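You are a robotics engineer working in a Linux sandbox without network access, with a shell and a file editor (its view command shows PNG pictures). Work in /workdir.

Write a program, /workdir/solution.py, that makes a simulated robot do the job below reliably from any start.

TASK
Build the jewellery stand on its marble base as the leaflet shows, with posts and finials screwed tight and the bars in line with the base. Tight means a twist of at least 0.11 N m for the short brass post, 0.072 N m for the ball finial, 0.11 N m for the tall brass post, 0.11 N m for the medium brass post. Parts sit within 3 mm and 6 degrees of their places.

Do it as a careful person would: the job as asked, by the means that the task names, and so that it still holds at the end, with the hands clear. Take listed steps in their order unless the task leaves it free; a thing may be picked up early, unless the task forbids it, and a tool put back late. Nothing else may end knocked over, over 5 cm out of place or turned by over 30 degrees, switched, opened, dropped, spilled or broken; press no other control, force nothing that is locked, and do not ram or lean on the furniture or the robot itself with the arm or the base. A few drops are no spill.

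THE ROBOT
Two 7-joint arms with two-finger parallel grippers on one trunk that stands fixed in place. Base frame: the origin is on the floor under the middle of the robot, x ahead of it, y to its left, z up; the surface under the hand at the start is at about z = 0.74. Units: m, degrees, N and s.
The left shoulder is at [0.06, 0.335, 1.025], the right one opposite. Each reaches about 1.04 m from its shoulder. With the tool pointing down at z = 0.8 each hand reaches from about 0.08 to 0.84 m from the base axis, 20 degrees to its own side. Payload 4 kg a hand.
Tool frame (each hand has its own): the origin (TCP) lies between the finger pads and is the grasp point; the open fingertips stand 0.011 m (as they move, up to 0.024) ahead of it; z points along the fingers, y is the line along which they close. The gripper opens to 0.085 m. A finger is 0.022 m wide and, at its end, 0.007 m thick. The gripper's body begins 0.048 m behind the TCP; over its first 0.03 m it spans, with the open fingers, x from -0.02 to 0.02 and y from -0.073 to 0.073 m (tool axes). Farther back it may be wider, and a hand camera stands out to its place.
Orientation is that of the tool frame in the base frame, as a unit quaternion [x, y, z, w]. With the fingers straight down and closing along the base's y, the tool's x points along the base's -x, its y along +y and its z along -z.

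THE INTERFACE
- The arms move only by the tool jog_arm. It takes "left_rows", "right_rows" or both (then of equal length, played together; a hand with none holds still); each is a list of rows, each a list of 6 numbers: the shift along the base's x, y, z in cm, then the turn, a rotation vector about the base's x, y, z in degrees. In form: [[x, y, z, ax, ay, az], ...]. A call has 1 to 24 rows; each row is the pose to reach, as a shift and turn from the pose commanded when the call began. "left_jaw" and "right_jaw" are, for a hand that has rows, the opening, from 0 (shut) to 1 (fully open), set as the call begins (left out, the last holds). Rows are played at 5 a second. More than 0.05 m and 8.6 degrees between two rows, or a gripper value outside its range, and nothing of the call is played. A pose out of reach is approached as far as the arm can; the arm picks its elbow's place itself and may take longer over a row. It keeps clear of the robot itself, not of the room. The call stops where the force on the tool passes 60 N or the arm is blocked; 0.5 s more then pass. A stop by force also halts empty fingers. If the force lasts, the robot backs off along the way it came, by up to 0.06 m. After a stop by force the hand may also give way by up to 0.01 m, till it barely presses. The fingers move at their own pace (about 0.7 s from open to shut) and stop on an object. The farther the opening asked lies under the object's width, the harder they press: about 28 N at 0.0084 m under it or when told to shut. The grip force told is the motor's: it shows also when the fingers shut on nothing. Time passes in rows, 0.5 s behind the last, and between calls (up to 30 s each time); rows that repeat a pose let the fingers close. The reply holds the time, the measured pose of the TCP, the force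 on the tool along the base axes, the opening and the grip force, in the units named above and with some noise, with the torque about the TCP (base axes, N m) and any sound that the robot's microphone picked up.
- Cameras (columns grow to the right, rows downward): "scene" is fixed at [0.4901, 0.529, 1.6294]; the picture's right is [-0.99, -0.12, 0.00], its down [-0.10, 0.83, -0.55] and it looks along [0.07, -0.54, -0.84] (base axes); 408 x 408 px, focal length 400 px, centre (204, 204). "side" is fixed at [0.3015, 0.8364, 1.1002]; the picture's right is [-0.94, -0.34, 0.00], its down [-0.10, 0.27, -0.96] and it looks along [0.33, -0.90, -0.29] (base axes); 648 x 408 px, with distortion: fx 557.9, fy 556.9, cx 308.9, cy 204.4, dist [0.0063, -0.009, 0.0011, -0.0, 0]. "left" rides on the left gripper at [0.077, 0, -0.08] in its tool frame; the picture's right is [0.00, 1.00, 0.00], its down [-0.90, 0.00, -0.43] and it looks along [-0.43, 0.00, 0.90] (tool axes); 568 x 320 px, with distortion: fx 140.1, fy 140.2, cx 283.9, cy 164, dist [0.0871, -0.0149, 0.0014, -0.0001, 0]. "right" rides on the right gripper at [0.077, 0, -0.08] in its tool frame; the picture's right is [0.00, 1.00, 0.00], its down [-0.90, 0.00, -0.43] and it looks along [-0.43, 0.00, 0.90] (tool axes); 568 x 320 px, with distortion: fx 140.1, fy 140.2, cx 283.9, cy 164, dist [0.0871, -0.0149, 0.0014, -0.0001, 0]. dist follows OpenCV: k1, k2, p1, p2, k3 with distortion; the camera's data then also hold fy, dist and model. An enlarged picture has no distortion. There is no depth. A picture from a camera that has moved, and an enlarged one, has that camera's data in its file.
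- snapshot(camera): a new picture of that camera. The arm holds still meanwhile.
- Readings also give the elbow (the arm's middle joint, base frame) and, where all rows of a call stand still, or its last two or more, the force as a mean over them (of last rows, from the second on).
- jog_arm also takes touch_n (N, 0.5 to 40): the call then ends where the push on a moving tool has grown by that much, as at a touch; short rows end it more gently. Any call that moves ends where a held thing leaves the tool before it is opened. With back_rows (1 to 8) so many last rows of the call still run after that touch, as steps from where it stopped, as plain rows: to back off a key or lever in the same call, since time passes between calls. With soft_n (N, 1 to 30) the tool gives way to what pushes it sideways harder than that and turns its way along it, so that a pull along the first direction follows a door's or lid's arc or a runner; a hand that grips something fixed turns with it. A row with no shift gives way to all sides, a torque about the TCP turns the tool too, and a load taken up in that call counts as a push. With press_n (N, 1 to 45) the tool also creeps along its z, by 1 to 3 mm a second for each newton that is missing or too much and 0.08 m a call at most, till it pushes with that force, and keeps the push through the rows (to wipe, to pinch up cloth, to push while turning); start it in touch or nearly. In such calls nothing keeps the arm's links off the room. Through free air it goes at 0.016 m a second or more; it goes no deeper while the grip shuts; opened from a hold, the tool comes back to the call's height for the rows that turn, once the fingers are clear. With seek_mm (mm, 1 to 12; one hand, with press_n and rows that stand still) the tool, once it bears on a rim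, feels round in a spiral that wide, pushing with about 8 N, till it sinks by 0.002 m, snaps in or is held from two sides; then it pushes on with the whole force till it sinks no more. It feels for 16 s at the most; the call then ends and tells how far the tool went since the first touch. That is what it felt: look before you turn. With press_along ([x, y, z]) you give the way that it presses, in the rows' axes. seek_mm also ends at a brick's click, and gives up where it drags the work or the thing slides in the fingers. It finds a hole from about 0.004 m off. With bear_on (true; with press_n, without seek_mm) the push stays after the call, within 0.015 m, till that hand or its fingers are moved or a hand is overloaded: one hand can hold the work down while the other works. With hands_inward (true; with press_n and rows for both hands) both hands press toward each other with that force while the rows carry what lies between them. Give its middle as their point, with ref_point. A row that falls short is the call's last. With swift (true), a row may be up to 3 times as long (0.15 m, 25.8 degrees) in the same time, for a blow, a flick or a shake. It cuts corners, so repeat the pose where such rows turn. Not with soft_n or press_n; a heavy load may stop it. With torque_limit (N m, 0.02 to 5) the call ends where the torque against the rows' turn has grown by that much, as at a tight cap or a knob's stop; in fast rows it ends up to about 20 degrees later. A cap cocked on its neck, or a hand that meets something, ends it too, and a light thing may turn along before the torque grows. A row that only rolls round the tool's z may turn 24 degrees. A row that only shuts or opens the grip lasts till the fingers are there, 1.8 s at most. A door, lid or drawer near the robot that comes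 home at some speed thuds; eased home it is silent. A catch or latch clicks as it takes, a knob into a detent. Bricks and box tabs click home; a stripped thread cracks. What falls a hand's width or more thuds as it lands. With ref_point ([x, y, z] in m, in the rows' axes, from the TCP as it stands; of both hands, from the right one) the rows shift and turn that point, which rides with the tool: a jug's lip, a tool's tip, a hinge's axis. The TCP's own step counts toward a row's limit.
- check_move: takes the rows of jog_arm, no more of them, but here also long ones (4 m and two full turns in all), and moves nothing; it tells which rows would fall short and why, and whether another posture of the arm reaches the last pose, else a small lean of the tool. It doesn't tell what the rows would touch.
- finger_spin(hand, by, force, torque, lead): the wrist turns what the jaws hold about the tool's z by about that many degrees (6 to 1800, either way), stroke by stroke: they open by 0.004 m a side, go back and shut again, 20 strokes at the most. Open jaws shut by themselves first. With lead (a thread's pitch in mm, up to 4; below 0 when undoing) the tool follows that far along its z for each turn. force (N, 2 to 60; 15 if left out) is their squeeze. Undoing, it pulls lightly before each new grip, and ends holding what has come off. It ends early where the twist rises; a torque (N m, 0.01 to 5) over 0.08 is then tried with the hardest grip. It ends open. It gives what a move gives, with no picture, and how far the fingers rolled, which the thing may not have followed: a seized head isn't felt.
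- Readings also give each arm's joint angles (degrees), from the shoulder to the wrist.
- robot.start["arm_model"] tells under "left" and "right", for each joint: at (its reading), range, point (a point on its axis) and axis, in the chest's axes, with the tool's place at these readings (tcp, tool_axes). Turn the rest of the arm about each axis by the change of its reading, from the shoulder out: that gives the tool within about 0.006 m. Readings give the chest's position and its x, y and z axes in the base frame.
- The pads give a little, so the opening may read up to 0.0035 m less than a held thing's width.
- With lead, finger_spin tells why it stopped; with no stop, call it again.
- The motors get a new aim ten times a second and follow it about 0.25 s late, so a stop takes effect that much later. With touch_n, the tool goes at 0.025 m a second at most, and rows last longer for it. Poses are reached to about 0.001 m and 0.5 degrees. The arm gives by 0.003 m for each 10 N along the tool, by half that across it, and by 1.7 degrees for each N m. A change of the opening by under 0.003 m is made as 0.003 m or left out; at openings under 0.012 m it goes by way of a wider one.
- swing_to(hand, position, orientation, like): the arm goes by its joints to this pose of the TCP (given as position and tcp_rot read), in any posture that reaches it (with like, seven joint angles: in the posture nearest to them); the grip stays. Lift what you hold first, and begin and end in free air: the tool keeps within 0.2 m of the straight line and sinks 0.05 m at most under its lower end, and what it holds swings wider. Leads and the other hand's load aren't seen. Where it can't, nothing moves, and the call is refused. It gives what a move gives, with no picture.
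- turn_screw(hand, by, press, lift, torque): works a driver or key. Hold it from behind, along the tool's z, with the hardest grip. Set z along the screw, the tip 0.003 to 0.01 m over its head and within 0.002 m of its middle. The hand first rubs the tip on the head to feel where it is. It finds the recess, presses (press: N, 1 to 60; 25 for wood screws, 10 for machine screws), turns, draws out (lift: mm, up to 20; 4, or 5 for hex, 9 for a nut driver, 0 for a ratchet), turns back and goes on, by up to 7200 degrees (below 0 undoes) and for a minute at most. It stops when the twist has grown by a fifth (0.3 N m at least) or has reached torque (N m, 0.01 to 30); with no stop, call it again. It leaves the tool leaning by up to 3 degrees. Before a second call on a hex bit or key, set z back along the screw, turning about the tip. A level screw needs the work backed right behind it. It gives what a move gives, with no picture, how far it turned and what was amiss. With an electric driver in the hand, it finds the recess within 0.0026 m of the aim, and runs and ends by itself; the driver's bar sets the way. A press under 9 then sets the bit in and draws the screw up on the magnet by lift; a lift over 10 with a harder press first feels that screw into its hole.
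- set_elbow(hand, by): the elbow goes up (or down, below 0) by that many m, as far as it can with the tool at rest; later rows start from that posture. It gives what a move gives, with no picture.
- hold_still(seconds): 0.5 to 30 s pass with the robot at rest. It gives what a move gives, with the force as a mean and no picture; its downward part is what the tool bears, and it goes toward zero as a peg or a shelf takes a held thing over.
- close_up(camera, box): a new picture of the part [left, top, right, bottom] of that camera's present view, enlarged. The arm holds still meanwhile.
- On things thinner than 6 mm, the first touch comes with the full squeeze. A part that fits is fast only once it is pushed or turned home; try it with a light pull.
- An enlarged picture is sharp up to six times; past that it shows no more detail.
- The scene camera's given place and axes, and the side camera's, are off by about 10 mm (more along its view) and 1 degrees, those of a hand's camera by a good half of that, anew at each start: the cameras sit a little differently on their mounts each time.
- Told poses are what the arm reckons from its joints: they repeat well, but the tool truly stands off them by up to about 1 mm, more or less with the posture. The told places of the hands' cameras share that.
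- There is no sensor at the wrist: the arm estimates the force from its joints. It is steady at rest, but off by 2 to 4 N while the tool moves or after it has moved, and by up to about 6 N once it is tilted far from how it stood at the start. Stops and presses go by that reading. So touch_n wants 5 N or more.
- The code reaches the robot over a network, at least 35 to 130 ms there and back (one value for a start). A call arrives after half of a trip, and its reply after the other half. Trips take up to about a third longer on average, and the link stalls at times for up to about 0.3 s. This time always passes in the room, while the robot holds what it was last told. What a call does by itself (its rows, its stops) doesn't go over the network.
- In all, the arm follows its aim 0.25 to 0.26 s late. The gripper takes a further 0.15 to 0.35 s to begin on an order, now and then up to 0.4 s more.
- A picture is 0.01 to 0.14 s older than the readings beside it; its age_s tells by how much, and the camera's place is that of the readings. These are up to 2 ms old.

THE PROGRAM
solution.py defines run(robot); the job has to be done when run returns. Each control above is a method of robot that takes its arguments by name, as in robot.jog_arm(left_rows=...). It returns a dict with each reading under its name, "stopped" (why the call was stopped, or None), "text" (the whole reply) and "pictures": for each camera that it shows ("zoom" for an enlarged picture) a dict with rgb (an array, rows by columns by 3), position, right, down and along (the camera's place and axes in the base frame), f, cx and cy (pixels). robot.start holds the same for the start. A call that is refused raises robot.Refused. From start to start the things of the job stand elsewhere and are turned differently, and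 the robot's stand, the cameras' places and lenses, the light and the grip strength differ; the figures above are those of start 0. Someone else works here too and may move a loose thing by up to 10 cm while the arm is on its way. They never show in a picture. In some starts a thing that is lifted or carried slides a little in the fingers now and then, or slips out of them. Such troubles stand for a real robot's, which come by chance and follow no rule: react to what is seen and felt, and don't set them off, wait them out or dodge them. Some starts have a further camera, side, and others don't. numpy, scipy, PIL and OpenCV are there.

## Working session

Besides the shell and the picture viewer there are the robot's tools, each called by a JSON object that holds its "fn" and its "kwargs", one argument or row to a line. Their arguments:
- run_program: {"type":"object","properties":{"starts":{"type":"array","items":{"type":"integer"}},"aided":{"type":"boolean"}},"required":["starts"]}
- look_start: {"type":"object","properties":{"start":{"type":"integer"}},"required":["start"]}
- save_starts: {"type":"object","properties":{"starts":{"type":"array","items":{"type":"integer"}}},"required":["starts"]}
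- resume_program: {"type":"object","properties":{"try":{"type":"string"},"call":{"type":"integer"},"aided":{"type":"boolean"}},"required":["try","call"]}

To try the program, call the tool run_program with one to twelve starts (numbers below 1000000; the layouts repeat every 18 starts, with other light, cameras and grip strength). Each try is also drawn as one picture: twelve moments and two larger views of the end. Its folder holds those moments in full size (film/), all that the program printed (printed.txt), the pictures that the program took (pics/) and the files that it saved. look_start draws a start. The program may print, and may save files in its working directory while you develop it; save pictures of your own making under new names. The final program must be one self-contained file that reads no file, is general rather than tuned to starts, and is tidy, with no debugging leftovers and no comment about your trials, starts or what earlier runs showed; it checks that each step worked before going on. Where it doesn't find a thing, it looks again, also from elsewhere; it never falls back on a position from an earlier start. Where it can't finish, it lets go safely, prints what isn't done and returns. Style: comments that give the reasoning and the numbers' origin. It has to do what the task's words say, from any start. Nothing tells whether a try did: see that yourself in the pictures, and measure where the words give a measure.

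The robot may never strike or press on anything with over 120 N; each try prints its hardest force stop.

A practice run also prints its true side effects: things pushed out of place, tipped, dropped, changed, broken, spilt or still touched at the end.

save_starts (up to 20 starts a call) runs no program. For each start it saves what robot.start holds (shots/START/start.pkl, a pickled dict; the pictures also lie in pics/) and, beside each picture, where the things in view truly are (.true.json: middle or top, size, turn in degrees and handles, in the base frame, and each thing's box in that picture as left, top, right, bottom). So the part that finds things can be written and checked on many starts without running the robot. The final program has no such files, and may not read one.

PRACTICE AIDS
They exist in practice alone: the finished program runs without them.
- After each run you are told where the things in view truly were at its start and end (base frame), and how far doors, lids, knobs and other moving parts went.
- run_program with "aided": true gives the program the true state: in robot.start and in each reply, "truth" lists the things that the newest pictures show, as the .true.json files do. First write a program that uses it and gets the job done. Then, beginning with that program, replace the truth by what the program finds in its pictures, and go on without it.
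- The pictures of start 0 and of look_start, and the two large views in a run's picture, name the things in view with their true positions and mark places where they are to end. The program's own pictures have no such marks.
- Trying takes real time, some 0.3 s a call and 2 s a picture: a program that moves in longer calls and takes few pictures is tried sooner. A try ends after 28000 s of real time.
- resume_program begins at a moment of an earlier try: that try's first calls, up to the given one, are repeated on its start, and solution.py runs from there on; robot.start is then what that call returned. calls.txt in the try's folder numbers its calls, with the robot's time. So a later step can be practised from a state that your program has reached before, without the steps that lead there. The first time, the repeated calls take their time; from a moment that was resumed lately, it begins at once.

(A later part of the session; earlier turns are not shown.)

```bash
cd /workdir && cat src/p2_vision.py
```

```text
# ---------------------------------------------------------------------------------------------
# Seeing
# ---------------------------------------------------------------------------------------------

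# Typical tones of the materials (see tones), taken against the white of the marble.
PALETTE = {
    "brass": [(1.15, 0.32, -1.0), (0.7, 0.22, -1.0), (0.35, 0.14, -1.6), (0.6, 0.2, 0.0)],
    "walnut": [(0.6, -0.04, -0.9)],
    "pink": [(0.3, -0.28, -0.6), (0.15, -0.16, 0.1)],
    "teal": [(-1.05, 0.5, -1.1), (-0.65, 0.33, -1.1)],
    "cream": [(0.27, 0.06, -0.3), (0.2, 0.05, 0.2)],
    "table": [(-0.03, 0.12, -0.3), (-0.03, 0.12, -1.0)],
    "white": [(0.0, 0.0, 0.0), (0.03, 0.0, -0.7)],
    "dark": [(-0.05, -0.02, -1.35)],
    "blue": [(-0.58, -0.09, -0.9)],
}
TONE_WEIGHTS = np.float32([1, 2.5, 0.2])  # the green axis spreads least, brightness goes with the light
CONFIRMED = 0.5  # a thing is there if edges show along this share of its outline


def tones(rgb):
    """Red against blue, green against both, and brightness, as logarithms: shade barely moves the first two."""
    red, green, blue = np.moveaxis(np.log(cv2.GaussianBlur(rgb.astype(np.float32), (0, 0), 0.8) + 8), 2, 0)
    return np.dstack([red - blue, green - (red + blue) / 2, (red + green + blue) / 3])


class Camera:
    """What calibrate() learns of a hand's camera."""

    def __init__(self):
        self.offset = np.zeros(7)  # shift and turn on its mount, in its own axes; the arm's error in height
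        self.white = np.float32([0, 0, 5.3])  # the marble's tones


class View:
    """An enlarged picture; blinds are the convex pieces of the hand that are in it."""

    def __init__(self, camera, picture, blinds=()):
        self.camera, self.rgb, self.blinds = camera, picture["rgb"], blinds
        self.told_place = np.array(picture["position"])
        told_axes = np.array([picture["right"], picture["down"], picture["along"]]).T
        self.told_axes = Rotation.from_matrix(told_axes).as_matrix()
        self.focal = picture["f"]
        self.centre = np.array([picture["cx"], picture["cy"]]) - 0.5  # OpenCV counts from a pixel's middle
        self.correct(camera.offset)

    def correct(self, offset):
        self.place = self.told_place + self.told_axes @ offset[:3] + UP * offset[6]
        self.axes = self.told_axes @ Rotation.from_rotvec(offset[3:6]).as_matrix()

    def tones(self):
        return tones(self.rgb) - self.camera.white

    def materials(self):
        """For each material, the picture of where it shows."""
        seen = self.tones()
        far = np.array([np.min([length((seen - np.float32(tone)) * TONE_WEIGHTS) for tone in typical], 0)
                        for typical in PALETTE.values()])
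        return {name: np.float32(far.argmin(0) == index) for index, name in enumerate(PALETTE)}

    def pixels(self, points):
        local = (points - self.place) @ self.axes
        return local[..., :2] / np.maximum(local[..., 2:], 5 * MM) * self.focal + self.centre

    def on_level(self, pixels, height):
        rays = (pixels - self.centre) / self.focal @ self.axes[:, :2].T + self.axes[:, 2]
        return self.place + rays * (height - self.place[2]) / rays[..., 2:]

    def sample(self, image, points):
        """The image laid out on a level grid of points."""
        rows, columns = np.array(points.shape[:2]) - 1
        corners = np.array([[0, 0], [columns, 0], [0, rows], [columns, rows]])
        local = (points[corners[:, 1], corners[:, 0]] - self.place) @ self.axes
        steps = np.array([(local[1] - local[0]) / columns, (local[2] - local[0]) / rows, local[0]]).T
        lens = np.array([[self.focal, 0, self.centre[0]], [0, self.focal, self.centre[1]], [0, 0, 1]])
        flat = cv2.warpPerspective(image, lens @ steps, (columns + 1, rows + 1),
                                   flags=cv2.INTER_LINEAR | cv2.WARP_INVERSE_MAP)
        flat[(points - self.place) @ self.axes[:, 2] < 0] = 0
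        return flat

    def cover(self, hulls):
        """The picture of where convex pieces show."""
        mask = np.zeros(self.rgb.shape[:2], np.uint8)
        for hull in hulls:
            cv2.fillConvexPoly(mask, cv2.convexHull(self.pixels(hull).round().astype(np.int32)), 1)
        return mask

    def hidden(self, hulls=()):
        """The picture of what the hand and other pieces hide, with a margin."""
        return cv2.dilate(self.cover([*self.blinds, *hulls]), np.ones((7, 7), np.uint8))


def shares(views, images, points):
    """The mean over the views of their images, on a level grid; the last channel tells where there is a view."""
    total = sum(view.sample(image, points) for view, image in zip(views, images))
    return total / np.maximum(total[..., -1:], 0.9)


def with_seen(view, layers):
    """Layers of a view stacked with the mask of what it sees, for shares()."""
    return np.dstack([*layers, np.ones(view.rgb.shape[:2])]).astype(np.float32) * (1 - view.hidden())[..., None]


def best_rectangle(inside, outside, points, half):
    """The middle and turn of the rectangle that best holds one map and is ringed by another, and its score (0 to 2)."""
    step = points[1, 0, 0] - points[0, 0, 0]
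    kernel = grid((0, 0, 0), [step * np.ceil((np.hypot(*half) + 0.015) / step)] * 2, step)
    found = []
    for yaw in range(-40, 41):
        beyond = (np.abs(kernel @ turned("z", yaw))[..., :2] - half).max(-1)
        bands = [(beyond <= 0) & (beyond > -0.03), (beyond > 0) & (beyond < 0.015)]
        score = sum(cv2.filter2D(image, -1, band / band.sum(), borderType=cv2.BORDER_CONSTANT)
                    for image, band in zip((inside, outside), bands))
        best = np.unravel_index(score.argmax(), score.shape)
        found.append((points[best], turned("z", yaw), score[best]))
    return max(found, key=lambda rectangle: rectangle[2])


def find_marble(views):
    """The marble is the pale, colourless rectangle; the table's own tone stands in for a white balance."""
    images = []
    for view in views:
        seen = view.tones()
        table = np.median(seen[(seen[..., 1] > 0.05) & (seen[..., 2] > -1)], 0)
        redder, greener, brighter = np.moveaxis(seen - table, 2, 0)
        images.append(with_seen(view, [(np.abs(redder) < 0.25) & (greener < -0.07) & (brighter > -0.4)]))
    points = grid((0.6, 0, MARBLE_TOP), (0.3, 0.45), 2 * MM)
    pale = shares(views, images, points)[..., 0]
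    foot, turn, score = best_rectangle(pale, 1 - pale, points, MARBLE.high[:2])
    return Thing("marble", MARBLE, "white", foot, turn) if score > 1.35 else None


def find_fixtures(views, marble):
    """The trays and the leaflet, which the hands have to keep clear of."""
    names = ["blue", "dark", "white", "table"]
    images = [with_seen(view, [materials[name] for name in names])
              for view in views for materials in [view.materials()]]
    points = grid((0.66, 0, TRAY_FLOOR), (0.34, 0.65), 2 * MM)
    blue, dark, white, table, seen = np.moveaxis(shares(views, images, points), 2, 0)
    found = []
    for name, share in (("blue", blue), ("dark", dark)):
        middle, turn, score = best_rectangle(share, table, points, TRAYS[name].high[:2])
        if score > 1.1:
            found.append(Thing("tray", TRAYS[name], name, np.r_[middle[:2], TABLE], turn))
    # Of the leaflet, which stands behind the rest, the front edge and the ends show against the table.
    behind = (points[..., 0] > marble.foot[0] + 0.1) * seen
    for tray in found:
        behind *= (np.abs((points - tray.foot) @ tray.turn)[..., :2] > tray.shape.high[:2] + 5 * MM).any(-1)
    middle, turn, score = best_rectangle((1 - table) * behind, table * behind, points, (0.03, LEAFLET.high[1]))
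    if score > 0.9:
        found.append(Thing("leaflet", LEAFLET, "white", np.r_[(middle - 0.03 * turn[:, 0])[:2], TABLE], turn))
        fit(found[-1], views, shifts([10 * MM, 0, 0], [0, 10 * MM, 0]) + turns(0.05 * UP), found[:-1], (15, 8, 4, 2))
    return found


def match_veins(views, marble, step, reach):
    """Rows of (view, other view, pixel in one, pixel in the other) that show the same bit of the marble's veins."""
    half = 16
    local = grid((0, 0, 0), (0.09, 0.155), step)
    points = marble.placed(local)
    maps = []
    for view in views:
        top = view.sample(view.tones() + 9, points) - 9
        usable = (np.abs(local[..., :2]) < MARBLE.high[:2] - 4 * MM).all(-1) & (top[..., 2] > -1.1)
        usable &= np.abs(top[..., :2]).max(-1) < 0.3  # the brass pins stand off the plane
        veins = cv2.GaussianBlur(top[..., 2], (0, 0), 1.2) - cv2.GaussianBlur(top[..., 2], (0, 0), 6)
        maps.append((veins, ndimage.minimum_filter(usable, 2 * half + 3, mode="constant")))
    matches = []
    for a, (veins, usable) in enumerate(maps):
        corners = cv2.goodFeaturesToTrack(veins, 25, 0.05, half, mask=usable.astype(np.uint8), blockSize=15)
        corners = [] if corners is None else corners[:, 0, ::-1].astype(int)
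        for (row, column), (b, (other, also_usable)) in product(corners, enumerate(maps)):
            patch = veins[row - half:row + half + 1, column - half:column + half + 1]
            top, left = max(row - half - reach, 0), max(column - half - reach, 0)
            window = other[top:row + half + reach + 1, left:column + half + reach + 1]
            score = cv2.matchTemplate(window, patch, cv2.TM_CCOEFF_NORMED)
            i, j = np.unravel_index(score.argmax(), score.shape)
            there = (top + i + half, left + j + half)
            peaked = score[i, j] > 0.8 and 0 < i < score.shape[0] - 1 and 0 < j < score.shape[1] - 1
            if a != b and peaked and also_usable[there]:
                finer = [(p - r) / (2 * (p + r - 2 * q)) for p, q, r in (score[i - 1:i + 2, j], score[i, j - 1:j + 2])]
                point = points[there] + marble.turn[:, :2] @ finer * step
                matches.append((a, b, *views[a].pixels(points[row, column]), *views[b].pixels(point)))
    return np.array(matches)


def likeliest(amounts, slopes, gaps, weights, widths):
    """The amounts, each expected within 1 of zero, that best close the gaps left by the present ones.

    slopes tell how much each amount closes each gap; gaps that stay wider than their widths lose their weight.
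    """
    gaps = gaps + slopes @ amounts
    for _ in range(10):
        weighted = slopes.T * weights / (1 + ((gaps - slopes @ amounts) / widths) ** 2)
        amounts = np.linalg.solve(weighted @ slopes + np.eye(len(amounts)), weighted @ gaps)
    return amounts, np.abs(gaps - slopes @ amounts)


def calibrate(camera, views, marble):
    """Sets the camera's offset so that views from all round agree on the veins; returns whether they then do."""
    def apart(amounts):
        errors, gaps = amounts * spread, np.zeros((len(matches), 3))
        for index, (view, of_arm) in enumerate(zip(views, errors[7:].reshape(-1, 6))):
            view.correct(errors[:7] + np.r_[of_arm, 0])
            first, second = matches[:, 0] == index, matches[:, 1] == index
            gaps[first] += view.on_level(matches[first, 2:4], MARBLE_TOP)
            gaps[second] -= view.on_level(matches[second, 4:6], MARBLE_TOP)
        return gaps[:, :2].ravel()

    # The camera is off by some 6 mm and 0.01 rad on its mount, and the arm by up to 1 mm anew in each posture.
    spread = np.r_[np.repeat([6 * MM, 0.01], 3), MM, np.tile(np.repeat([0.5 * MM, 0.0015], 3), len(views))]
    amounts = np.zeros(len(spread))
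    for step, reach in ((0.8 * MM, 30), (0.4 * MM, 8)):
        matches = match_veins(views, marble, step, reach)
        if len(matches) < 100:
            return False
        gaps = apart(amounts)
        slopes = np.array([gaps - apart(amounts + way) for way in np.eye(len(amounts))]).T
        amounts, _ = likeliest(amounts, slopes, gaps, (0.3 * MM) ** -2, step * reach / 12)
        misses = np.abs(apart(amounts))
    points = grid(marble.foot, (0.05, 0.11), 2 * MM)
    seen = np.vstack([view.sample(tones(view.rgb), points) for view in views])
    camera.offset, camera.white = (amounts * spread)[:7], np.median(seen[seen[..., 2] > 4.2], 0)
    return np.median(misses) < 0.3 * MM


def outline(view, thing, hidden):
    """Points on the thing's outline that the view shows, with the outline's outward normals in the picture."""
    points, normals = [], []
    for piece in map(thing.placed, thing.shape.pieces):
        pixels = view.pixels(piece)
        ring = cv2.convexHull(pixels.astype(np.float32), returnPoints=False)[:, 0]
        ring = np.r_[ring, ring[0]]
        sides = np.diff(pixels[ring], axis=0)
        way = np.r_[0, np.cumsum(length(sides))]
        at = np.arange(0.5, way[-1], max(2.5, way[-1] / 200))
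        points.append(np.array([np.interp(at, way, values) for values in piece[ring].T]).T)
        normals.append(unit(sides[np.searchsorted(way, at) - 1, ::-1] * [1, -1]))
    points, normals = np.vstack(points), np.vstack(normals)
    blocked = np.pad((hidden | view.cover(thing.hulls()))[3:-3, 3:-3], 3, constant_values=1)
    column, row = np.clip(view.pixels(points) + 2.5 * normals, 0, np.array(blocked.shape[::-1]) - 1).round().astype(int).T
    shown = blocked[row, column] == 0
    return points[shown], normals[shown]


def find_edges(seen, pixels, normals, colour, reach):
    """How far out along each normal the colour gives way to what lies beyond it; NaN where it does not.

    seen holds the tones and the plain colours of the picture.
    """
    if not len(pixels):
        return np.zeros(0)
    steps = np.arange(-2 * reach - 8, 2 * reach + 9) / 2
    lines = (pixels[:, None] + normals[:, None] * steps[:, None]).astype(np.float32)
    profile, plain = (cv2.remap(image, lines[..., 0], lines[..., 1], cv2.INTER_CUBIC, borderMode=cv2.BORDER_REPLICATE)
                      for image in seen)
    profile = profile[..., :2] * TONE_WEIGHTS[:2]
    beyond = profile[:, -4:].mean(1, keepdims=True)
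    toward = np.float32(PALETTE[colour][0][:2]) * TONE_WEIGHTS[:2] - beyond
    contrast = length(toward) + 1e-6
    # Part of the contrast counts in full: brass mirrors what is round it and so is dull at its sides.
    inside = np.clip(((profile - beyond) * toward).sum(-1) / contrast / np.minimum(0.8 * contrast, 0.45), 0, 1)
    rise = ndimage.correlate1d(inside, np.r_[1:7, 0, -6:0] / 21, axis=1, mode="nearest")
    rough = steps[(rise * np.exp(-0.25 * (steps / reach) ** 2)).argmax(1)]
    # Blur carries a bright colour outward, so the edge itself is the steepest step close by.
    slope = length(ndimage.correlate1d(plain, [1, 1, 0, -1, -1], axis=1, mode="nearest"))
    fine = steps[(slope * np.exp(-((steps + 0.5 - rough[:, None]) / 3) ** 2)).argmax(1)]
    return np.where((rise.max(1) > 0.3) & (contrast[:, 0] > 0.15), fine, np.nan)


def shifts(*ways):
    return [np.r_[way, 0, 0, 0] for way in ways]


def turns(*ways):
    return [np.r_[0, 0, 0, way] for way in ways]


def fit(thing, views, freedom, others=(), reaches=(5, 3, 1.5, 1)):
    """Moves the thing till its outline lies on the edges in the views.

    freedom lists the ways in which it may move (shifts, and turns about its middle), each as large
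    as its likely error; reaches are the search widths of the rounds, in mm. Each view may also be
    shifted, as the arm errs by up to 1 mm, and may show edges a little too far out or in.
    Returns for each view how many points of the outline it confirms, and how many it shows.
    """
    start, freedom = thing.copy(), np.array(freedom)
    amounts, seen = np.zeros(len(freedom) + 3 * len(views)), []
    for view in views:
        far = length(thing.middle - view.place)
        # No edge is to be expected behind a nearer thing, or before one of the same colour.
        masks = [hull for other in others if length(other.middle - view.place) < far or other.colour == thing.colour
                 for hull in other.hulls()]
        depth = max((thing.middle - view.place) @ view.axes[:, 2], 0.05)
        seen.append(((view.tones(), np.float32(view.rgb)), view.hidden(masks), view.focal * MM / depth, 0.2 + 2 * far))
    for reach in reaches:
        slopes, gaps, noise, owner = [], [], [], []
        for index, (view, (image, hidden, scale, view_error)) in enumerate(zip(views, seen)):  # scale: pixels for a mm
            points, normals = outline(view, thing, hidden)
            pixels, ways = view.pixels(points), freedom[:, None, :3] + np.cross(freedom[:, None, 3:], points - thing.middle)
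            own = np.zeros((len(points), len(views), 3))
            own[:, index] = np.c_[normals * view_error, np.full(len(points), 0.15)]
            own = own.reshape(-1, 3 * len(views))
            slopes.append(np.c_[((view.pixels(points + ways / 100) - pixels) * normals).sum(-1).T * 100 / scale, own])
            pixels += normals * scale * (own @ amounts[len(freedom):])[:, None]
            gaps.append(find_edges(image, pixels, normals, thing.colour, 2 + round(reach * scale)) / scale)
            noise += [0.15 + 0.6 / scale] * len(points)
            owner += [index] * len(points)
        shown, found = np.bincount(owner, minlength=len(views)), np.isfinite(np.concatenate(gaps))
        slopes, gaps, noise, owner = (each[found] for each in (np.vstack(slopes), np.concatenate(gaps), np.array(noise), np.int_(owner)))
        # Neighbouring points err alike, so a view counts as 30 of them at the most.
        amounts, misses = likeliest(amounts, slopes, gaps, np.minimum(30 / shown[owner], 1) / noise ** 2, np.maximum(noise, reach / 4))
        change = amounts[:len(freedom)] @ freedom
        thing.turn = Rotation.from_rotvec(change[3:]).as_matrix() @ start.turn
        thing.foot = start.middle + change[:3] - thing.turn @ thing.shape.middle
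    return np.bincount(owner[misses < 2 * noise], minlength=len(views)), shown


def floor_under(point, bases):
    """The level at this point: that of the marble, of a tray's floor or of the table."""
    for base in bases:
        if base.shape is not LEAFLET and (np.abs((point - base.foot) @ base.turn) < base.shape.high)[:2].all():
            return MARBLE_TOP if base.shape is MARBLE else TRAY_FLOOR
    return TABLE


def fit_at_rest(thing, views, others, bases):
    """Fits a loose thing, then sets it on what bears it. Returns as fit() does."""
    freedom = shifts([5 * MM, 0, 0], [0, 5 * MM, 0])
    if thing.shape is BAR or not thing.upright:
        freedom += turns(0.2 * UP)
    fit(thing, views, freedom + shifts(4 * MM * UP), others)
    drops = thing.bottom - np.array([floor_under(thing.middle, bases)] + [TRAY_RAILS] * (thing.shape is BAR))
    thing.foot = thing.foot - UP * drops[np.abs(drops).argmin()]
    return fit(thing, views, freedom, others, (2, 1, 1))


def guesses(part):
    """The ways in which a part can rest, each with points inside it and in a shell round it, from its middle."""
    shape = part.shape
    step = 3 * MM
    points = np.stack(np.meshgrid(*(np.arange(-n, n + 1) * step for n in
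                                    ((shape.high - shape.low) / 2 / step + 3).astype(int))), -1).reshape(-1, 3)
    gap = shape.gap(points + shape.middle, len(shape.pieces))
    choose = np.random.default_rng(0).permutation
    for tilt in (0, *shape.lying):
        for yaw in range(0, 360, 15) if tilt else range(-90, 90, 10) if shape is BAR else [0]:
            turn = turned("ZY", [yaw, tilt])
            height = -((shape.cloud - shape.middle) @ turn[2]).min()
            beside = (gap > 3 * MM) & (gap < 7 * MM) & (points @ turn[2] > 2 * MM - height)
            yield turn, height, choose(points[gap < -MM])[:150] @ turn.T, choose(points[beside])[:250] @ turn.T


def find_parts(views, parts, others, bases):
    """Things like these parts that show in the views, best first, leaving out what the others account for.

    Each point in space gets the share of the views that show a colour there; a part is where its
    own space is full of its colour and the shell round it is not.
    """
    step, level_step = 2 * MM, 4 * MM
    colours = sorted({part.colour for part in parts})
    points = grid((0.62, 0, TABLE), (0.3, 0.65), step)
    materials = [view.materials() for view in views]
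    spaces = {}
    for colour in colours:
        images = [with_seen(view, [shown[colour]]) for view, shown in zip(views, materials)]
        tallest = max(part.shape.height for part in parts if part.colour == colour)
        spaces[colour] = np.dstack([shares(views, images, points + UP * height)[..., 0]
                                    for height in np.arange(0, tallest + 0.035, level_step)])
    offers = []
    for part in {(part.shape, part.colour): part for part in parts}.values():
        space = spaces[part.colour]
        last = np.array(space.shape) - 1
        cells = np.argwhere(space.max(2) > 0.5)
        for (turn, height, inside, shell), floor in product(guesses(part), (TRAY_FLOOR, MARBLE_TOP)):
            middle = floor + height - TABLE
            kept = cells[space[cells[:, 0], cells[:, 1], round(middle / level_step)] > 0.1]
            means = []
            for offsets in (inside, shell):
                steps = ((offsets + UP * middle) / [step, step, level_step]).round().astype(int)
                x, y = (np.clip(kept[:, axis, None] + steps[:, axis], 0, last[axis]) for axis in (0, 1))
                means.append(space[x, y, np.clip(steps[:, 2], 0, last[2])].mean(1))
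            scores = (means[0] - means[1]) * (1 if turn[2, 2] > 0.9 else 0.8)  # of its many turns one always fits by chance
            offers += [(score, part, points[tuple(cell)] + UP * middle, turn)
                       for score, cell in zip(scores[scores > 0.2], kept[scores > 0.2])]
    offers.sort(key=lambda offer: -offer[0])
    middles = np.array([offer[2] for offer in offers]).reshape(-1, 3)
    free = np.ones(len(offers), bool)
    for other in others:
        free &= other.gap(middles) > 4 * MM
    found = []
    for index, (_, part, middle, turn) in enumerate(offers):
        if not free[index] or sum(map(part.is_like, found)) == sum(map(part.is_like, parts)):
            continue
        thing = part.at(middle - turn @ part.shape.middle, turn)
        confirmed, shown = fit_at_rest(thing, views, [*others, *found], bases)
        if confirmed.sum() > CONFIRMED * shown.sum() and all(other.gap(thing.middle) > 3 * MM for other in [*others, *found]):
            found.append(thing)
            free &= thing.gap(middles) > 6 * MM
        else:
            free &= (length(middles - middle) > 0.015) | np.array([offer[1] is not part for offer in offers])
    return found
```

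```bash
cd /workdir && cat src/p3_motion.py
```

```text
# ---------------------------------------------------------------------------------------------
# Moving. A pose is [x, y, z, yaw, tilt, lean]. At yaw 0 a hand's camera is on the robot's side of
# the fingers; tilt turns about the line along which they close and raises the camera's side.
# Yaw is not wrapped, since the wrist has less than one turn.
# ---------------------------------------------------------------------------------------------

TOUCH = 6  # N; the force reading is off by up to 4 N in motion
ROOMY, TIGHT = 15 * MM, 2 * MM  # the clearance that is wanted, and the least that will do


def frames(poses):
    return (turned("ZYX", poses[..., 3:].reshape(-1, 3)) @ DOWN).reshape(*poses.shape[:-1], 3, 3)


def raised(poses, heights):
    return poses + np.multiply.outer(heights, np.r_[UP, 0, 0, 0])


def between(start, end, step, turn_step=7.7):
    """Evenly spaced poses after the start, up to the end; a row may turn 8.6 degrees."""
    change = end - start
    count = int(np.ceil(max(length(change[:3]) / step, np.abs(change[3:]).sum() / turn_step, 1)))
    return start + change * np.arange(1, count + 1)[:, None] / count


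def holding(point, yaws, tilt, held):
    """The poses with these yaws that bring a point of the tool's frame to a point in the room."""
    poses = np.stack(np.broadcast_arrays(*point, yaws, tilt, 0), -1)
    poses[..., :3] -= frames(poses) @ held
    return poses


def swung(poses, turn, about):
    """The poses, turned by rotation vectors about a point of the tool's frame."""
    axes = frames(poses)
    after = Rotation.from_rotvec(turn).as_matrix() @ axes
    angles = Rotation.from_matrix(after @ DOWN).as_euler("ZYX", degrees=True)
    return poses + np.concatenate([(axes - after) @ about, wrapped(angles - poses[..., 3:])], -1)


def fingertip(width):
    """How far the fingertips stand ahead of the TCP: 11 mm when open, more as their 57 mm links swing in."""
    return np.sqrt(0.05715 ** 2 - (width / 2 - 0.0054) ** 2) - 0.03247


def hand_boxes(width):
    """The corners of boxes round the hand, in the tool's frame: the tips first, and last the four behind its camera's view."""
    half, tip = width / 2 / MM, fingertip(width) / MM
    finger = [(11, half, half + 7, tip - 16, tip), (14, half, half + 16, tip - 38, tip - 16),
              (14, half + 8, half + 24, tip - 38, tip - 28), (14, half + 8, half + 30, tip - 46, tip - 38),
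              (20, half + 1, half + 14, -48, tip - 38), (14, half + 8, half + 34, -48, tip - 46),
              (10, half + 20, max(half + 34, 58), -48, max(tip - 56, -47))]
    return np.array([*(block((-x, x), (side * inner, side * outer), z) for x, inner, outer, *z in finger for side in (-1, 1)),
                     block((-20, 20), (-73, 73), (-90, -48)), block((-43, 43), (-43, 43), (-360, -90)),
                     block((-60, -37), (-18, 18), (-130, -93)), block((40, 108), (-20, 20), (-130, -75)),
                     block((0, 90), (-47, 47), (-175, -148))])


def box_gap(points, boxes):
    """How far points lie from the nearest of the boxes, each given by points that span it."""
    low, high, points = boxes.min(1), boxes.max(1), points[..., None, :]
    return length(np.maximum(np.maximum(low - points, points - high), 0)).min(-1)


class Room:
    """What a hand has to keep clear of: a level floor, and as much of the things as rises above it."""

    def __init__(self, things, floor=TRAY_FLOOR):
        points = np.vstack([np.empty((0, 3)), *(thing.placed(thing.shape.cloud) for thing in things)])
        self.floor, self.points = floor, points[points[:, 2] > floor + MM]
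        self.slabs = [thing for thing in things if thing.shape in (MARBLE, LEAFLET) and thing.top > floor + MM]

    def clearance(self, poses, width, load=None):
        """For each pose, the least gap round the hand and its load, up to ROOMY. Tips may come down to the floor."""
        boxes = hand_boxes(width)
        corners = np.vstack([*boxes, *([load.placed(load.shape.cloud)] if load else [])])
        gaps = []
        for pose in poses:
            axes = frames(pose)
            local = (self.points - pose[:3]) @ axes
            local = local[((local > corners.min(0) - ROOMY) & (local < corners.max(0) + ROOMY)).all(1)]
            outer = corners @ axes.T + pose[:3]
            apart = [box_gap(local, boxes), outer[16:, 2] - self.floor, *(slab.gap(outer) for slab in self.slabs)]
            if load:
                apart.append(box_gap((local - load.foot) @ load.turn, load.shape.cloud[None]))
            gaps.append(np.concatenate(apart).min(initial=ROOMY))
        return np.array(gaps)


class Hand:
    """An arm with its gripper and camera. load is what it holds, as a thing in the tool's frame."""

    def __init__(self, robot, side):
        self.robot, self.side, self.sign = robot, side, 1 if side == "left" else -1
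        self.shoulder = np.array([0.06, 0.335 * self.sign, 1.025])
        self.parking = np.array([0.38, 0.48 * self.sign, 1.02, 180, 0, 0])
        self.camera, self.lens, self.load = Camera(), robot.start["pictures"][side], None
        self.read(robot.start)
        self.mount_place = (self.lens["position"] - self.pose[:3]) @ self.axes
        self.mount_axes = self.axes.T @ np.array([self.lens[way] for way in ("right", "down", "along")]).T

    def read(self, reply):
        """Takes in the readings of a reply; returns why its call was stopped, if it was."""
        place = np.array(reply[self.side + "_position"])
        self.axes = Rotation.from_quat(reply[self.side + "_tcp_rot"]).as_matrix()
        self.width = reply[self.side + "_grip_width"]
        yaw, tilt, lean = Rotation.from_matrix(self.axes @ DOWN).as_euler("ZYX", degrees=True)
        by_wrist = azimuth(place - self.shoulder) + 180 - self.sign * reply[self.side + "_joint angles"][6]
        self.pose = np.r_[place, by_wrist + wrapped(yaw - by_wrist), tilt, lean]
        self.aim = place, self.axes  # the commanded pose, from which rows count
        return reply["stopped"]

    def carried(self):
        """The load as a thing in the room."""
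        return self.load.at(self.pose[:3] + self.axes @ self.load.foot, self.axes @ self.load.turn)

    def as_load(self, thing):
        """A thing of the room in the tool's frame."""
        return thing.at((thing.foot - self.pose[:3]) @ self.axes, self.axes.T @ thing.turn)

    def grips(self, shape):
        """Whether the fingers stand at this shape's width; the pads give by up to 3.5 mm."""
        return -4 * MM < self.width - shape.width < 2.5 * MM

    def reach(self, poses):
        """By how much poses lie within the arm's reach, in m, counting a degree as a mm.

        The wrist is 0.31 m behind the TCP; upper arm and forearm are 0.421 and 0.314 m and stretch to 0.722.
        The wrist bends by 117 and twists by 175 degrees, of which an elbow swung outward takes up to 25.
        """
        across, along = frames(poses)[..., 1], frames(poses)[..., 2]
        arm = poses[..., :3] - 0.3095 * along - self.shoulder
        stretch, heading = length(arm), np.radians(azimuth(arm))
        slope = np.arcsin(arm[..., 2] / stretch) - np.arccos(np.clip((stretch ** 2 - 0.0783) / (0.6286 * stretch), -1, 1))
        forearm = np.stack([np.cos(slope) * np.cos(heading), np.cos(slope) * np.sin(heading), np.sin(slope)], -1)
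        hinge = np.cross(forearm, along)
        bend = np.degrees(np.arccos((forearm * along).sum(-1)))
        twist = np.degrees(np.arctan2((np.cross(hinge, across) * along).sum(-1), -(hinge * across).sum(-1)))
        rough = poses[..., 3] - azimuth(poses[..., :3] - self.shoulder) - 180
        angles = [112 - bend, bend - 25, 150 - np.abs(rough + wrapped(twist - rough))]  # a straight wrist would flip
        return np.min([0.718 - stretch, stretch - 0.28, np.min(angles, 0) * MM], 0)

    def eased(self, poses):
        """Poses beyond the arm's stretch are leaned outward about the pads, by up to 12 degrees, to come within it."""
        arm = poses[..., :3] - 0.3095 * frames(poses)[..., 2] - self.shoulder
        angle = np.clip((length(arm) - 0.716) / 0.28, 0, 0.21)
        return swung(poses, unit(np.cross(arm, UP)) * angle[..., None], 0.018 * UP)

    def rows(self, poses):
        turns_to = Rotation.from_matrix(frames(poses) @ self.aim[1].T).as_rotvec(degrees=True)
        return np.c_[(poses[:, :3] - self.aim[0]) * 100, turns_to].tolist()

    def jog(self, rows, **options):
        place = self.aim[0] + np.array(rows[-1][:3]) / 100
        axes = Rotation.from_rotvec(rows[-1][3:], degrees=True).as_matrix() @ self.aim[1]
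        stopped = self.read(self.robot.jog_arm(**{self.side + "_rows": rows}, **options))
        # The arm misses each pose by up to 1 mm and 0.5 degrees, which must not be carried into the next move.
        shift, turn = place - self.pose[:3], Rotation.from_matrix(axes @ self.axes.T).as_rotvec()
        if not stopped and length(shift) < 1.5 * MM and length(turn) < np.radians(1):
            self.aim = self.pose[:3] + 0.7 * shift, Rotation.from_rotvec(0.7 * turn).as_matrix() @ self.axes
        if self.load and self.width < self.load.shape.width - 6 * MM:
            name, self.load = self.load.name, None
            raise Trouble(f"the {name} slipped out of the fingers")
        return stopped

    def move(self, pose, step=0.04, **options):
        """Goes straight toward a pose; returns why it was stopped, if it was."""
        for _ in range(0, len(between(self.pose, self.eased(pose), step)), 21):  # so that a call turns by under 180 degrees
            stopped = self.jog(self.rows(between(self.pose, self.eased(pose), step)[:21]), **options)
            if stopped:
                return stopped
        return None

    def is_at(self, pose, within):
        """Whether the hand is this near to a pose, counting a degree as 2 mm."""
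        off = self.pose - self.eased(pose)
        return max(length(off[:3]), np.abs(off[3:]).max() * 2 * MM) < within

    @property
    def parked(self):
        return self.is_at(self.parking, 0.01)

    def go(self, pose, step=0.04, **options):
        """Goes straight to a pose. A stop gets further tries, since the force reading can mimic a touch."""
        for _ in range(3):
            stopped = self.move(pose, step, **options)
            if self.is_at(pose, 1.5 * MM if stopped else 3 * MM):
                return
        raise Trouble(f"the {self.side} hand fell short: {stopped or 'out of reach'}")

    def open_to(self, width):
        self.jog([[0] * 6], **{self.side + "_jaw": float(min(width / 0.085, 1))})

    def roll(self, degrees, sink=0):
        """Turns the tool about its own axis, to a greater yaw, by the 24 degrees a row that a pure roll may."""
        self.jog(np.linspace(0, np.r_[-100 * sink * UP, -degrees * self.axes[:, 2]], int(abs(degrees) // 24) + 2)[1:].tolist())

    def routes(self, goal):
        """Ways to a pose, shortest first: straight, or up, back to a lane, across, and down again."""
        def way(end):
            return [end, np.r_[end[:2], level, end[3:]], np.r_[min(end[0], lane), end[1], level, end[3:]]]

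        found = [[self.pose, goal]]
        for rise, lane in product((0, 0.02, 0.045, 0.075, 0.11, 0.15, 0.2), (np.inf, 0.6, 0.52, 0.44)):
            level = max(self.pose[2], goal[2]) + rise
            found.append(way(self.pose) + way(goal)[::-1])
        return [self.eased(route) for route in
                sorted(map(np.array, found), key=lambda route: length(np.diff(route[:, :3], axis=0)).sum())]

    def travel(self, goal, room):
        """Goes through free air to a pose, by the shortest way that has room, or else the roomiest."""
        ends = np.array([self.pose, self.eased(goal)])
        at_ends, best = room.clearance(ends, self.width, self.load), (-np.inf, None)
        for route in self.routes(goal):
            poses = np.vstack([between(start, end, ROOMY) for start, end in zip(route, route[1:])])
            if self.reach(poses).min() < min(self.reach(ends).min(), 0) - 3 * MM:
                continue
            gaps = room.clearance(poses, self.width, self.load)
            # Where an end is cramped, the way has to open out from there.
            wanted = (at_ends + 0.15 * length(poses[:, None, :3] - ends[:, :3])).min(1).clip(max=ROOMY) - MM
            if gaps.min() > min(TIGHT, at_ends.min() - MM) and (gaps - wanted).min() > best[0]:
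                best = (gaps - wanted).min(), route
            if best[0] >= 0:
                break
        if best[1] is None:
            raise Trouble(f"there is no clear way for the {self.side} hand")
        for pose in best[1][1:]:
            if not self.is_at(pose, 1.5 * MM):
                self.go(pose)

    def in_camera(self, local):
        """The tangents, rightward and downward, at which the camera sees points of the tool's frame."""
        seen = (local - self.mount_place) @ self.mount_axes
        return seen[..., :2] / np.maximum(seen[..., 2:], MM)

    def view(self, points, zoom=6, past_load=True):
        """A view that holds these points, enlarged by this much at the most."""
        slopes = self.in_camera((np.atleast_2d(points) - self.pose[:3]) @ self.axes).clip(-1.3, 1.3)
        radii = length(slopes)[:, None] ** 2
        bulge = 1 + self.lens["dist"][0] * radii + self.lens["dist"][1] * radii ** 2
        pixels = slopes * bulge * self.lens["f"] + [self.lens["cx"], self.lens["cy"]]
        size = np.array(self.lens["rgb"].shape[1::-1])
        half = size / 2 * np.clip((np.ptp(pixels, axis=0) / size).max() + 0.05, 1 / zoom, 0.9)
        middle = np.clip((pixels.min(0) + pixels.max(0)) / 2, half, size - half)
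        reply = self.robot.close_up(camera=self.side, box=np.r_[middle - half, middle + half].round(2).tolist())
        blinds = [*(hand_boxes(self.width)[:-4] @ self.axes.T + self.pose[:3])]
        return View(self.camera, reply["pictures"]["zoom"], blinds + (self.carried().hulls() if past_load and self.load else []))

    def lookouts(self, thing, near, room):
        """Two poses near this one from which the camera sees a thing past the fingers, from well apart."""
        steps = np.array(list(product((0, 25, 50, 75), (0, -35, 35, -60, 60), (0, 25, 50)))) * MM
        poses = self.eased(np.vstack([near + np.c_[steps @ turned("z", near[3] + turn).T, 0 * steps + [turn, 0, 0]]
                                      for turn in (0, -30, 30, -75, 75)]))
        sights = thing.middle - poses[:, :3] - frames(poses) @ self.mount_place
        local = np.einsum("pi,pij->pj", sights, frames(poses))
        along = np.linspace(0.3, 1, 20)[:, None]
        rays = self.mount_place + along[..., None] * local
        beside = box_gap(rays, hand_boxes(self.width)[:-4])
        if self.load:
            beside = np.minimum(beside, self.load.gap(rays))
        usable = (beside / along).min(0) > min(thing.shape.high[0] + 3 * MM, 12 * MM)
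        usable &= (np.abs(self.in_camera(rays[-1])[:, 1]) < 0.8) & (self.reach(poses) > 0)
        usable[usable] = room.clearance(poses[usable], self.width, self.load) > 6 * MM
        if usable.sum() < 2:
            raise Trouble(f"the {self.side} hand has no clear view of the {thing.name}")
        sights, poses = unit(sights[usable]), poses[usable]
        # Thirty degrees between the views fix the depth well, and 15 from the vertical part a post from
        # its collar; each such degree is worth 15 mm of way.
        slant = np.degrees(np.arccos(-sights[:, 2])).clip(max=15)
        worth = (np.degrees(np.arccos((sights @ sights.T).clip(max=1))).clip(max=30) + slant + slant[:, None]) * 15 * MM
        for start, end, weight in ((near, poses[:, None], 1), (poses[:, None], poses, 1), (poses, near, 2)):
            worth = worth - weight * length((end - start) * [1, 1, 1, 2 * MM, 0, 0])
        return poses[list(np.unravel_index(worth.argmax(), worth.shape))]
```

```bash
cd /workdir && sed -n 1,320p src/p4_job.py
```

```text
# ---------------------------------------------------------------------------------------------
# Gripping
# ---------------------------------------------------------------------------------------------

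PLAY = 10 * MM  # the fingers open by this much more than a part's width
FIRST_TURN = 45  # degrees by which a thread is started before the part is let go


def upright_tilt(axis):
    """The hand's tilt that stands a held part's axis, given in the tool's frame, upright."""
    return np.degrees(np.arctan2(axis[0], -axis[2]))


def hovering(pose, thing, width):
    """The pose, raised till the fingertips are well above the thing."""
    return raised(pose, max(thing.top + 0.017 - (hand_boxes(width)[0] @ frames(pose)[2]).min() - pose[2], 0.02))


class Grip:
    """A way to hold a part: the hand's tilt, and its shift along a bar.

    For a part that lies: the hand's yaw against the part's axis (flip), its roll round that axis,
    and whether the part is then to be stood up or only laid elsewhere.
    """

    def __init__(self, part, tilt=0, shift=0, flip=0, roll=0, stand=True):
        def drop(tilt):
            """How far the pad's lowest corner, 11 mm from its middle line, is below the point of contact."""
            return self.bite * np.cos(np.radians(tilt)) + 11 * MM * abs(np.sin(np.radians(tilt)))

        self.part, self.tilt, self.shift, self.flip, self.roll, shape = part, tilt, shift, flip, roll, part.shape
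        self.bite, self.last_tilt, self.slack = shape.bite, tilt, 0
        if not part.upright:
            lowest = drop(tilt) + (shape.width / 2 + 12 * MM) * abs(np.sin(np.radians(roll)))
            self.bite -= max(lowest + 1.5 * MM - shape.width / 2, 0) / np.cos(np.radians(tilt))
            needed = upright_tilt(part.turn[:, 2] @ turned("ZY", [self.yaws(part)[0], tilt]) @ DOWN)
            # A squat part rights itself from a few degrees, which spares the hand as much of its tilt.
            spared = np.sign(needed) * np.clip(abs(needed) - 40, 0, min(10, 20 * shape.width / shape.height))
            self.slack = spared if stand else needed - tilt
            self.last_tilt = needed - self.slack
        self.height = max(shape.waist, shape.tips + drop(self.last_tilt))
        self.contact = UP * (fingertip(shape.width) - self.bite) + shift * turned("y", -tilt)[:, 0]

    def yaws(self, thing):
        """The yaws with which the part can be held when it is like this thing: a bar across its width, a round thing any way."""
        if not thing.upright:
            return azimuth(thing.turn[:, 2]) + self.flip + np.array([-360, 0, 360])
        return wrapped(thing.yaw, 180) + np.arange(-90, 451, 180) if thing.shape is BAR else np.arange(-90, 451, 15)

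    def picking(self, yaws):
        point = self.part.placed(UP * self.height)
        return swung(holding(point, yaws, self.tilt, self.contact), self.part.turn[:, 2] * np.radians(self.roll), self.contact)

    def placing(self, seat, yaws):
        return holding(seat.placed(UP * self.height), yaws, self.last_tilt, self.contact)


def grips_for(part, seat):
    """The grips to consider, best first, each with what it costs in clearance: 0.2 mm for a degree or a mm of shift."""
    if part.upright:
        shifts_along = np.array([0, -10, 10, -20, 20] if part.shape is BAR else [0]) * MM
        grips = [Grip(part, tilt, shift) for tilt, shift in product(range(-30, 31, 6), shifts_along)]
    elif seat.upright:
        grips = [Grip(part, tilt, flip=flip) for tilt, flip in product(range(-42, 63, 4), (0, 180))]
        return [(0, grip) for grip in grips if grip.bite > 3.5 * MM and abs(grip.last_tilt) < 85]
    else:
        grips = [Grip(part, tilt, flip=flip, roll=roll, stand=False)
                 for tilt, flip, roll in product(range(-24, 25, 8), (0, 180), range(-12, 13, 6))]
    return sorted(((0.2 * ((abs(grip.tilt) + abs(grip.roll)) * MM + abs(grip.shift)), grip) for grip in grips if grip.bite > 3 * MM),
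                  key=lambda pair: pair[0])


def room_for(hand, poses, room, width, exact=0.026):
    """For each pose, the clearance on the way down to it; below zero where the arm cannot keep its attitude over the last stretch."""
    gaps = np.full(len(poses), -1.0)
    within = np.minimum(hand.reach(poses), hand.reach(raised(poses, exact))) > 4 * MM
    if within.any():
        gaps[within] = np.min([room.clearance(hand.eased(raised(poses[within], lift)), width) for lift in (0, 0.02, 0.045)], 0)
    return gaps


# ---------------------------------------------------------------------------------------------
# The job
# ---------------------------------------------------------------------------------------------

ATTEMPTS = 6  # at each step


class Job:
    def __init__(self, robot):
        self.robot, self.hands = robot, [Hand(robot, side) for side in ("left", "right")]
        self.collars, self.bars, self.finials = (
            [Thing(name, shape, colour) for _ in STUDS]
            for name, shape, colour in (("collar", COLLAR, "brass"), ("bar", BAR, "walnut"), ("finial", FINIAL, "brass")))
        self.posts = [Thing(f"{size} post", shape, "brass") for size, shape in POSTS.items()]
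        self.cones = [Thing(f"{colour} cone", CONE, colour) for colour in ("pink", "teal", "cream")]  # as the leaflet shows
        self.pot, self.lid = Thing("pot", POT, "pink"), Thing("lid", LID, "pink")
        self.parts = [*self.collars, *self.posts, *self.bars, *self.finials, *self.cones, self.pot, self.lid]
        self.studs, self.pegs = ([Thing(name, shape, "brass") for _ in STUDS] for name, shape in (("stud", STUD), ("peg", PEG)))
        self.ring, self.marble = Thing("ring", RING, "brass"), Thing("marble", MARBLE, "white")
        self.fixtures, self.mounted, self.tight, self.calibrated = [], [], set(), False
        self.held = self.origin = None  # the part in a hand, and the pose in which that hand took it
        self.sighted = None  # how that part last seemed to sit in the hand
        self.due = None  # the part that is being mounted, and its seat

    def things(self, *but):
        """What is known to stand in the room."""
        known = [self.marble, *self.fixtures, *self.studs, *self.pegs, self.ring, *self.parts]
        return [thing for thing in known if thing.foot is not None and thing not in (self.held, *but)]

    def travel(self, hand, goal):
        """Takes a hand to a pose, once the other one has made way."""
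        room = Room(self.things())
        for other in self.hands:
            if other is not hand and not other.parked:
                other.travel(other.parking, room)
        hand.travel(goal, room)

    # --- Looking

    def overview(self, again):
        """Views of the table from above the tallest post, in two rows; looking again, from other places too."""
        rows = [(0.63, 12, 0.72), (0.5, 20, 0.62)] + [(0.42, 0, 0.46)] * again  # the hand's x and tilt, and the x looked at
        views = []
        for hand in self.hands:
            sides = np.array([0.45, 0.27, 0.09]) + 0.05 * again * np.array([2, 1, -1])
            for index, (x, tilt, aim) in enumerate(rows):
                for y in hand.sign * sides[::-1 if index % 2 else 1]:
                    self.travel(hand, np.array([x, y, 1.0, 180, tilt, 0]))
                    views.append(hand.view([aim, y, TABLE], 1.8))
        return views

    def calibrate(self, hand, overview):
        """Finds how the hand's camera sits, from the overview and from close views of the marble with the wrist at all of its turns."""
        aim = self.marble.foot + 0.05 * unit((hand.shoulder - self.marble.foot) * [1, 1, 0])
        views = []
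        for twist, height, tilt in zip(range(45, 316, 45), (20, 18, 24, 20, 24, 18, 22), (-15, 0, 0, 20, 0, 0, 0)):
            sight = np.array([-0.3, 0, 1]) * height / 100  # a line of sight that passes the fingers
            self.travel(hand, holding(aim, azimuth(aim - hand.shoulder) + twist, tilt, hand.mount_place + sight))
            views.append(hand.view(aim, 3))
        if not calibrate(hand.camera, views + [view for view in overview if view.camera is hand.camera], self.marble):
            raise Trouble(f"the {hand.side} camera's views of the marble do not agree")
        return views

    def move_marble(self, found):
        """Takes the marble's new place, and moves what it bears along with it."""
        turn = found.turn @ self.marble.turn.T
        for part in self.mounted:
            part.foot, part.turn = found.foot + turn @ (part.foot - self.marble.foot), turn @ part.turn
        self.marble.foot, self.marble.turn = found.foot, found.turn
        for pin, place in zip([*self.studs, *self.pegs, self.ring], [*STUDS, *PEGS, RING_PLACE]):
            pin.foot = found.placed(place)

    def settle_marble(self, views, least):
        """Checks the marble's place by the brass on it, and takes over a change of at least this much."""
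        built = [*self.studs, *self.pegs, self.ring, *self.mounted]
        pieces = [(hull - self.marble.foot) @ self.marble.turn
                  for thing in built if thing.colour == "brass" for hull in thing.hulls()]
        brass = Thing("brass", Shape(*pieces), "brass", self.marble.foot, self.marble.turn)
        confirmed, shown = fit(brass, views, shifts([4 * MM, 0, 0], [0, 4 * MM, 0]) + turns(0.03 * UP),
                               [thing for thing in built if thing.colour != "brass"], (9, 6, 4, 2, 1))
        if confirmed.sum() <= CONFIRMED * shown.sum():
            return False
        if length(brass.placed(STUDS) - self.marble.placed(STUDS)).max() > least:
            self.move_marble(brass)
        return True

    def place_marble(self, views):
        """Finds the marble, unless it is where it was: by its outline to 8 mm, and then by its brass."""
        if self.calibrated and self.settle_marble(views, 2.5 * MM):
            return
        found = find_marble(views)
        if not found:
            raise Trouble("the marble base is not to be seen")
        self.move_marble(found)
        if not self.calibrated:
            close = [view for hand in self.hands[::-1] for view in self.calibrate(hand, views)]
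            self.move_marble(find_marble(views) or found)
            views, self.calibrated = close, True
        if not self.settle_marble(views, 0):
            raise Trouble("the marble's pins are not to be seen")

    def place_parts(self, views, again):
        """Finds the loose parts. Of like parts, each is taken to be the one nearest to where it last was."""
        lost = [part for part in self.parts if part not in self.mounted]
        built = [*self.studs, *self.pegs, self.ring, *self.mounted]
        due, seat = self.due or (None, None)
        # What shows at the seat of the part that is due is judged last, as a part standing on that seat.
        seats = [seat] if seat and not again else []
        found = find_parts(views, lost, built + seats, [self.marble, *self.fixtures])
        # The kit lies in order: brass from left to right, and the bars from near to far.
        found.sort(key=lambda thing: thing.foot[0] if thing.shape is BAR else -thing.foot[1])
        pairs = [(part, thing) for part, thing in product(lost, found) if part.is_like(thing)]
        pairs.sort(key=lambda pair: 1 if pair[0].foot is None else length(pair[0].foot - pair[1].foot))
        for part, thing in pairs:
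            if part in lost and thing in found:
                part.foot, part.turn = thing.foot, thing.turn
                lost.remove(part)
                found.remove(thing)
        if due in lost:
            confirmed, shown = fit(seat.copy(), views, shifts(*2 * MM * np.eye(3)), built)
            if confirmed.sum() > CONFIRMED * shown.sum():
                due.foot, due.turn = seat.foot, seat.turn
                lost.remove(due)
        # A part that was seen before and is not due yet may be hidden for now; it is looked at when its turn comes.
        if any(not again or part is due or part.foot is None for part in lost):
            raise Trouble("not to be seen: " + ", ".join(part.name for part in lost))

    def survey(self):
        """Finds everything anew; what is missed is looked for again from other places."""
        views = []
        for again in (False, True):
            views += self.overview(again)
            try:
                self.place_marble(views)
                self.fixtures = find_fixtures(views, self.marble)
                return self.place_parts(views, again)
            except Trouble:
                if again:
                    raise

    def look_at(self, hand, thing, near, *but):
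        """Refines a thing's place from two close views near a pose, where the arm has the error that it will work with."""
        views = []
        for pose in hand.lookouts(thing, near, Room(self.things())):
            self.travel(hand, pose)
            views.append(hand.view(thing.placed(thing.shape.cloud)))
        freedom = shifts([4 * MM, 0, 0], [0, 4 * MM, 0], 0.7 * MM * UP)
        if thing.shape is BAR or not thing.upright:
            freedom += turns(0.2 * UP)
        seen = thing.copy()
        confirmed, shown = fit(seen, views, freedom, self.things(thing, self.marble, *but))
        if confirmed.sum() < max(CONFIRMED * shown.sum(), 30) or (confirmed < CONFIRMED / 2 * shown).any():
            raise Trouble(f"the {thing.name} is not where it was expected")
        # Heights are seen to 2 mm only, so the known one is kept unless it is clearly wrong.
        rise = seen.foot[2] - thing.foot[2]
        thing.foot, thing.turn = seen.foot - UP * rise * (abs(rise) < 3 * MM), seen.turn

    def look_at_load(self, hand):
        """The load as it seems to sit in the tool's frame. Flat pads let it slide and pivot only in their plane."""
        seen, (x, y, z) = hand.carried(), hand.axes.T
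        view = hand.view(seen.placed(seen.shape.cloud), past_load=False)
        fit(seen, [view], shifts(2 * MM * x, 0.5 * MM * y, 2 * MM * z) + turns(0.05 * y), self.things(self.marble))
        return hand.as_load(seen)

    def follow_load(self, hand, least):
        """Takes over a slide in the fingers of at least this much; one view tells a change better than a place."""
        before, now = self.sighted, self.look_at_load(hand)
        slid = (now.foot - before.foot) * [1, 0, 1]
        if length(slid) > least:
            hand.load, self.sighted = hand.load.at(hand.load.foot + slid, now.turn @ before.turn.T @ hand.load.turn), now

    # --- Handling

    def plan(self, part, seat):
        """The hand, the grip, and the yaws at the part and at its seat that leave the most room."""
        rooms = [Room(self.things(part), floor) for floor in np.minimum([part.bottom, seat.bottom], MARBLE_TOP)]
        width, best = part.shape.width + PLAY, (-np.inf,)
        for (cost, grip), hand in product(grips_for(part, seat), self.hands):
            cost += 2 * MM * (hand.sign * (part.foot - self.marble.foot)[1] < 0)  # the hand from the other side
            if best[0] >= ROOMY - cost:
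                continue
            here, there = grip.yaws(part), grip.yaws(seat)
            picking = room_for(hand, grip.picking(here), rooms[0], width)
            placing = room_for(hand, grip.placing(seat, there), rooms[1], width) if picking.max() > TIGHT else 0 * there
            if part.shape.thread and seat.bottom > MARBLE_TOP:  # it has to be turned there, too
                placing = np.min([np.roll(placing, shift) for shift in range(FIRST_TURN // 15 + 1)], 0)
            gaps = np.minimum(picking[:, None], placing)
            turning = np.abs(here[:, None] - there) + np.abs(here[:, None] - hand.pose[3]) / 2
            worth = np.where(gaps > TIGHT, gaps + 0.1 * (picking[:, None] + placing - 2 * ROOMY) - cost - turning * 0.005 * MM, -np.inf)
            pick, place = np.unravel_index(worth.argmax(), worth.shape)
            best = max(best, (worth.max(), hand, grip, here[pick], there[place]), key=lambda plan: plan[0])
        return best[1:]

    def fetch(self, part, seat):
        """Picks a part up so that it can be set down at the seat; returns the hand, the grip and the yaw for that."""
        width = part.shape.width + PLAY
        for _ in range(3):
            plan, before = self.plan(part, seat), part.copy()
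            if not plan:
                raise Trouble(f"no hand can take the {part.name} to its place")
            hand, grip, yaw, last_yaw = plan
            hand.open_to(width)
            self.look_at(hand, part, hovering(grip.picking(yaw), part, width))
            if length(part.foot - before.foot) < 6 * MM:
                break
        pose = grip.picking(min(grip.yaws(part), key=lambda each: abs(each - yaw)))
        self.travel(hand, hovering(pose, part, width))
        hand.go(raised(pose, 4 * MM), touch_n=TOUCH)
        hand.go(pose)
        hand.open_to(0)
        if not hand.grips(part.shape):
            raise Trouble(f"the fingers did not meet the {part.name}")
        self.held, self.origin, hand.load = part, pose, hand.as_load(part)
        # The fingers have drawn the part to their middle.
        hand.load.foot = hand.load.foot - [0, hand.load.placed(UP * grip.height)[1], 0]
        self.sighted = self.look_at_load(hand)
        hand.go(raised(pose, 0.03), 0.015)
        return hand, grip, last_yaw

    def lower(self, hand, seat, yaw, slack=0):
        """The pose that has the load at a seat."""
        return holding(seat.foot, yaw, upright_tilt(hand.load.turn[:, 2]) - slack, hand.load.foot)

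    def let_go(self, hand, place):
        """Leaves the load at a place, and lifts the fingers clear of it."""
        part, self.held, hand.load = self.held, None, None
        part.foot, part.turn = place.foot, place.turn
        hand.open_to(part.shape.width + PLAY)
        hand.go(hovering(hand.pose, part, hand.width), 0.02)

    def set_down(self, hand, pose, place):
        """Lowers the load onto a level place, which this pose brings it to."""
        self.travel(hand, raised(pose, 0.03))
        for _ in range(2):
            if hand.pose[2] > pose[2] + 2 * MM:
                hand.move(raised(pose, -3 * MM), touch_n=TOUCH)
        self.let_go(hand, place)

    def free_spots(self, part):
```

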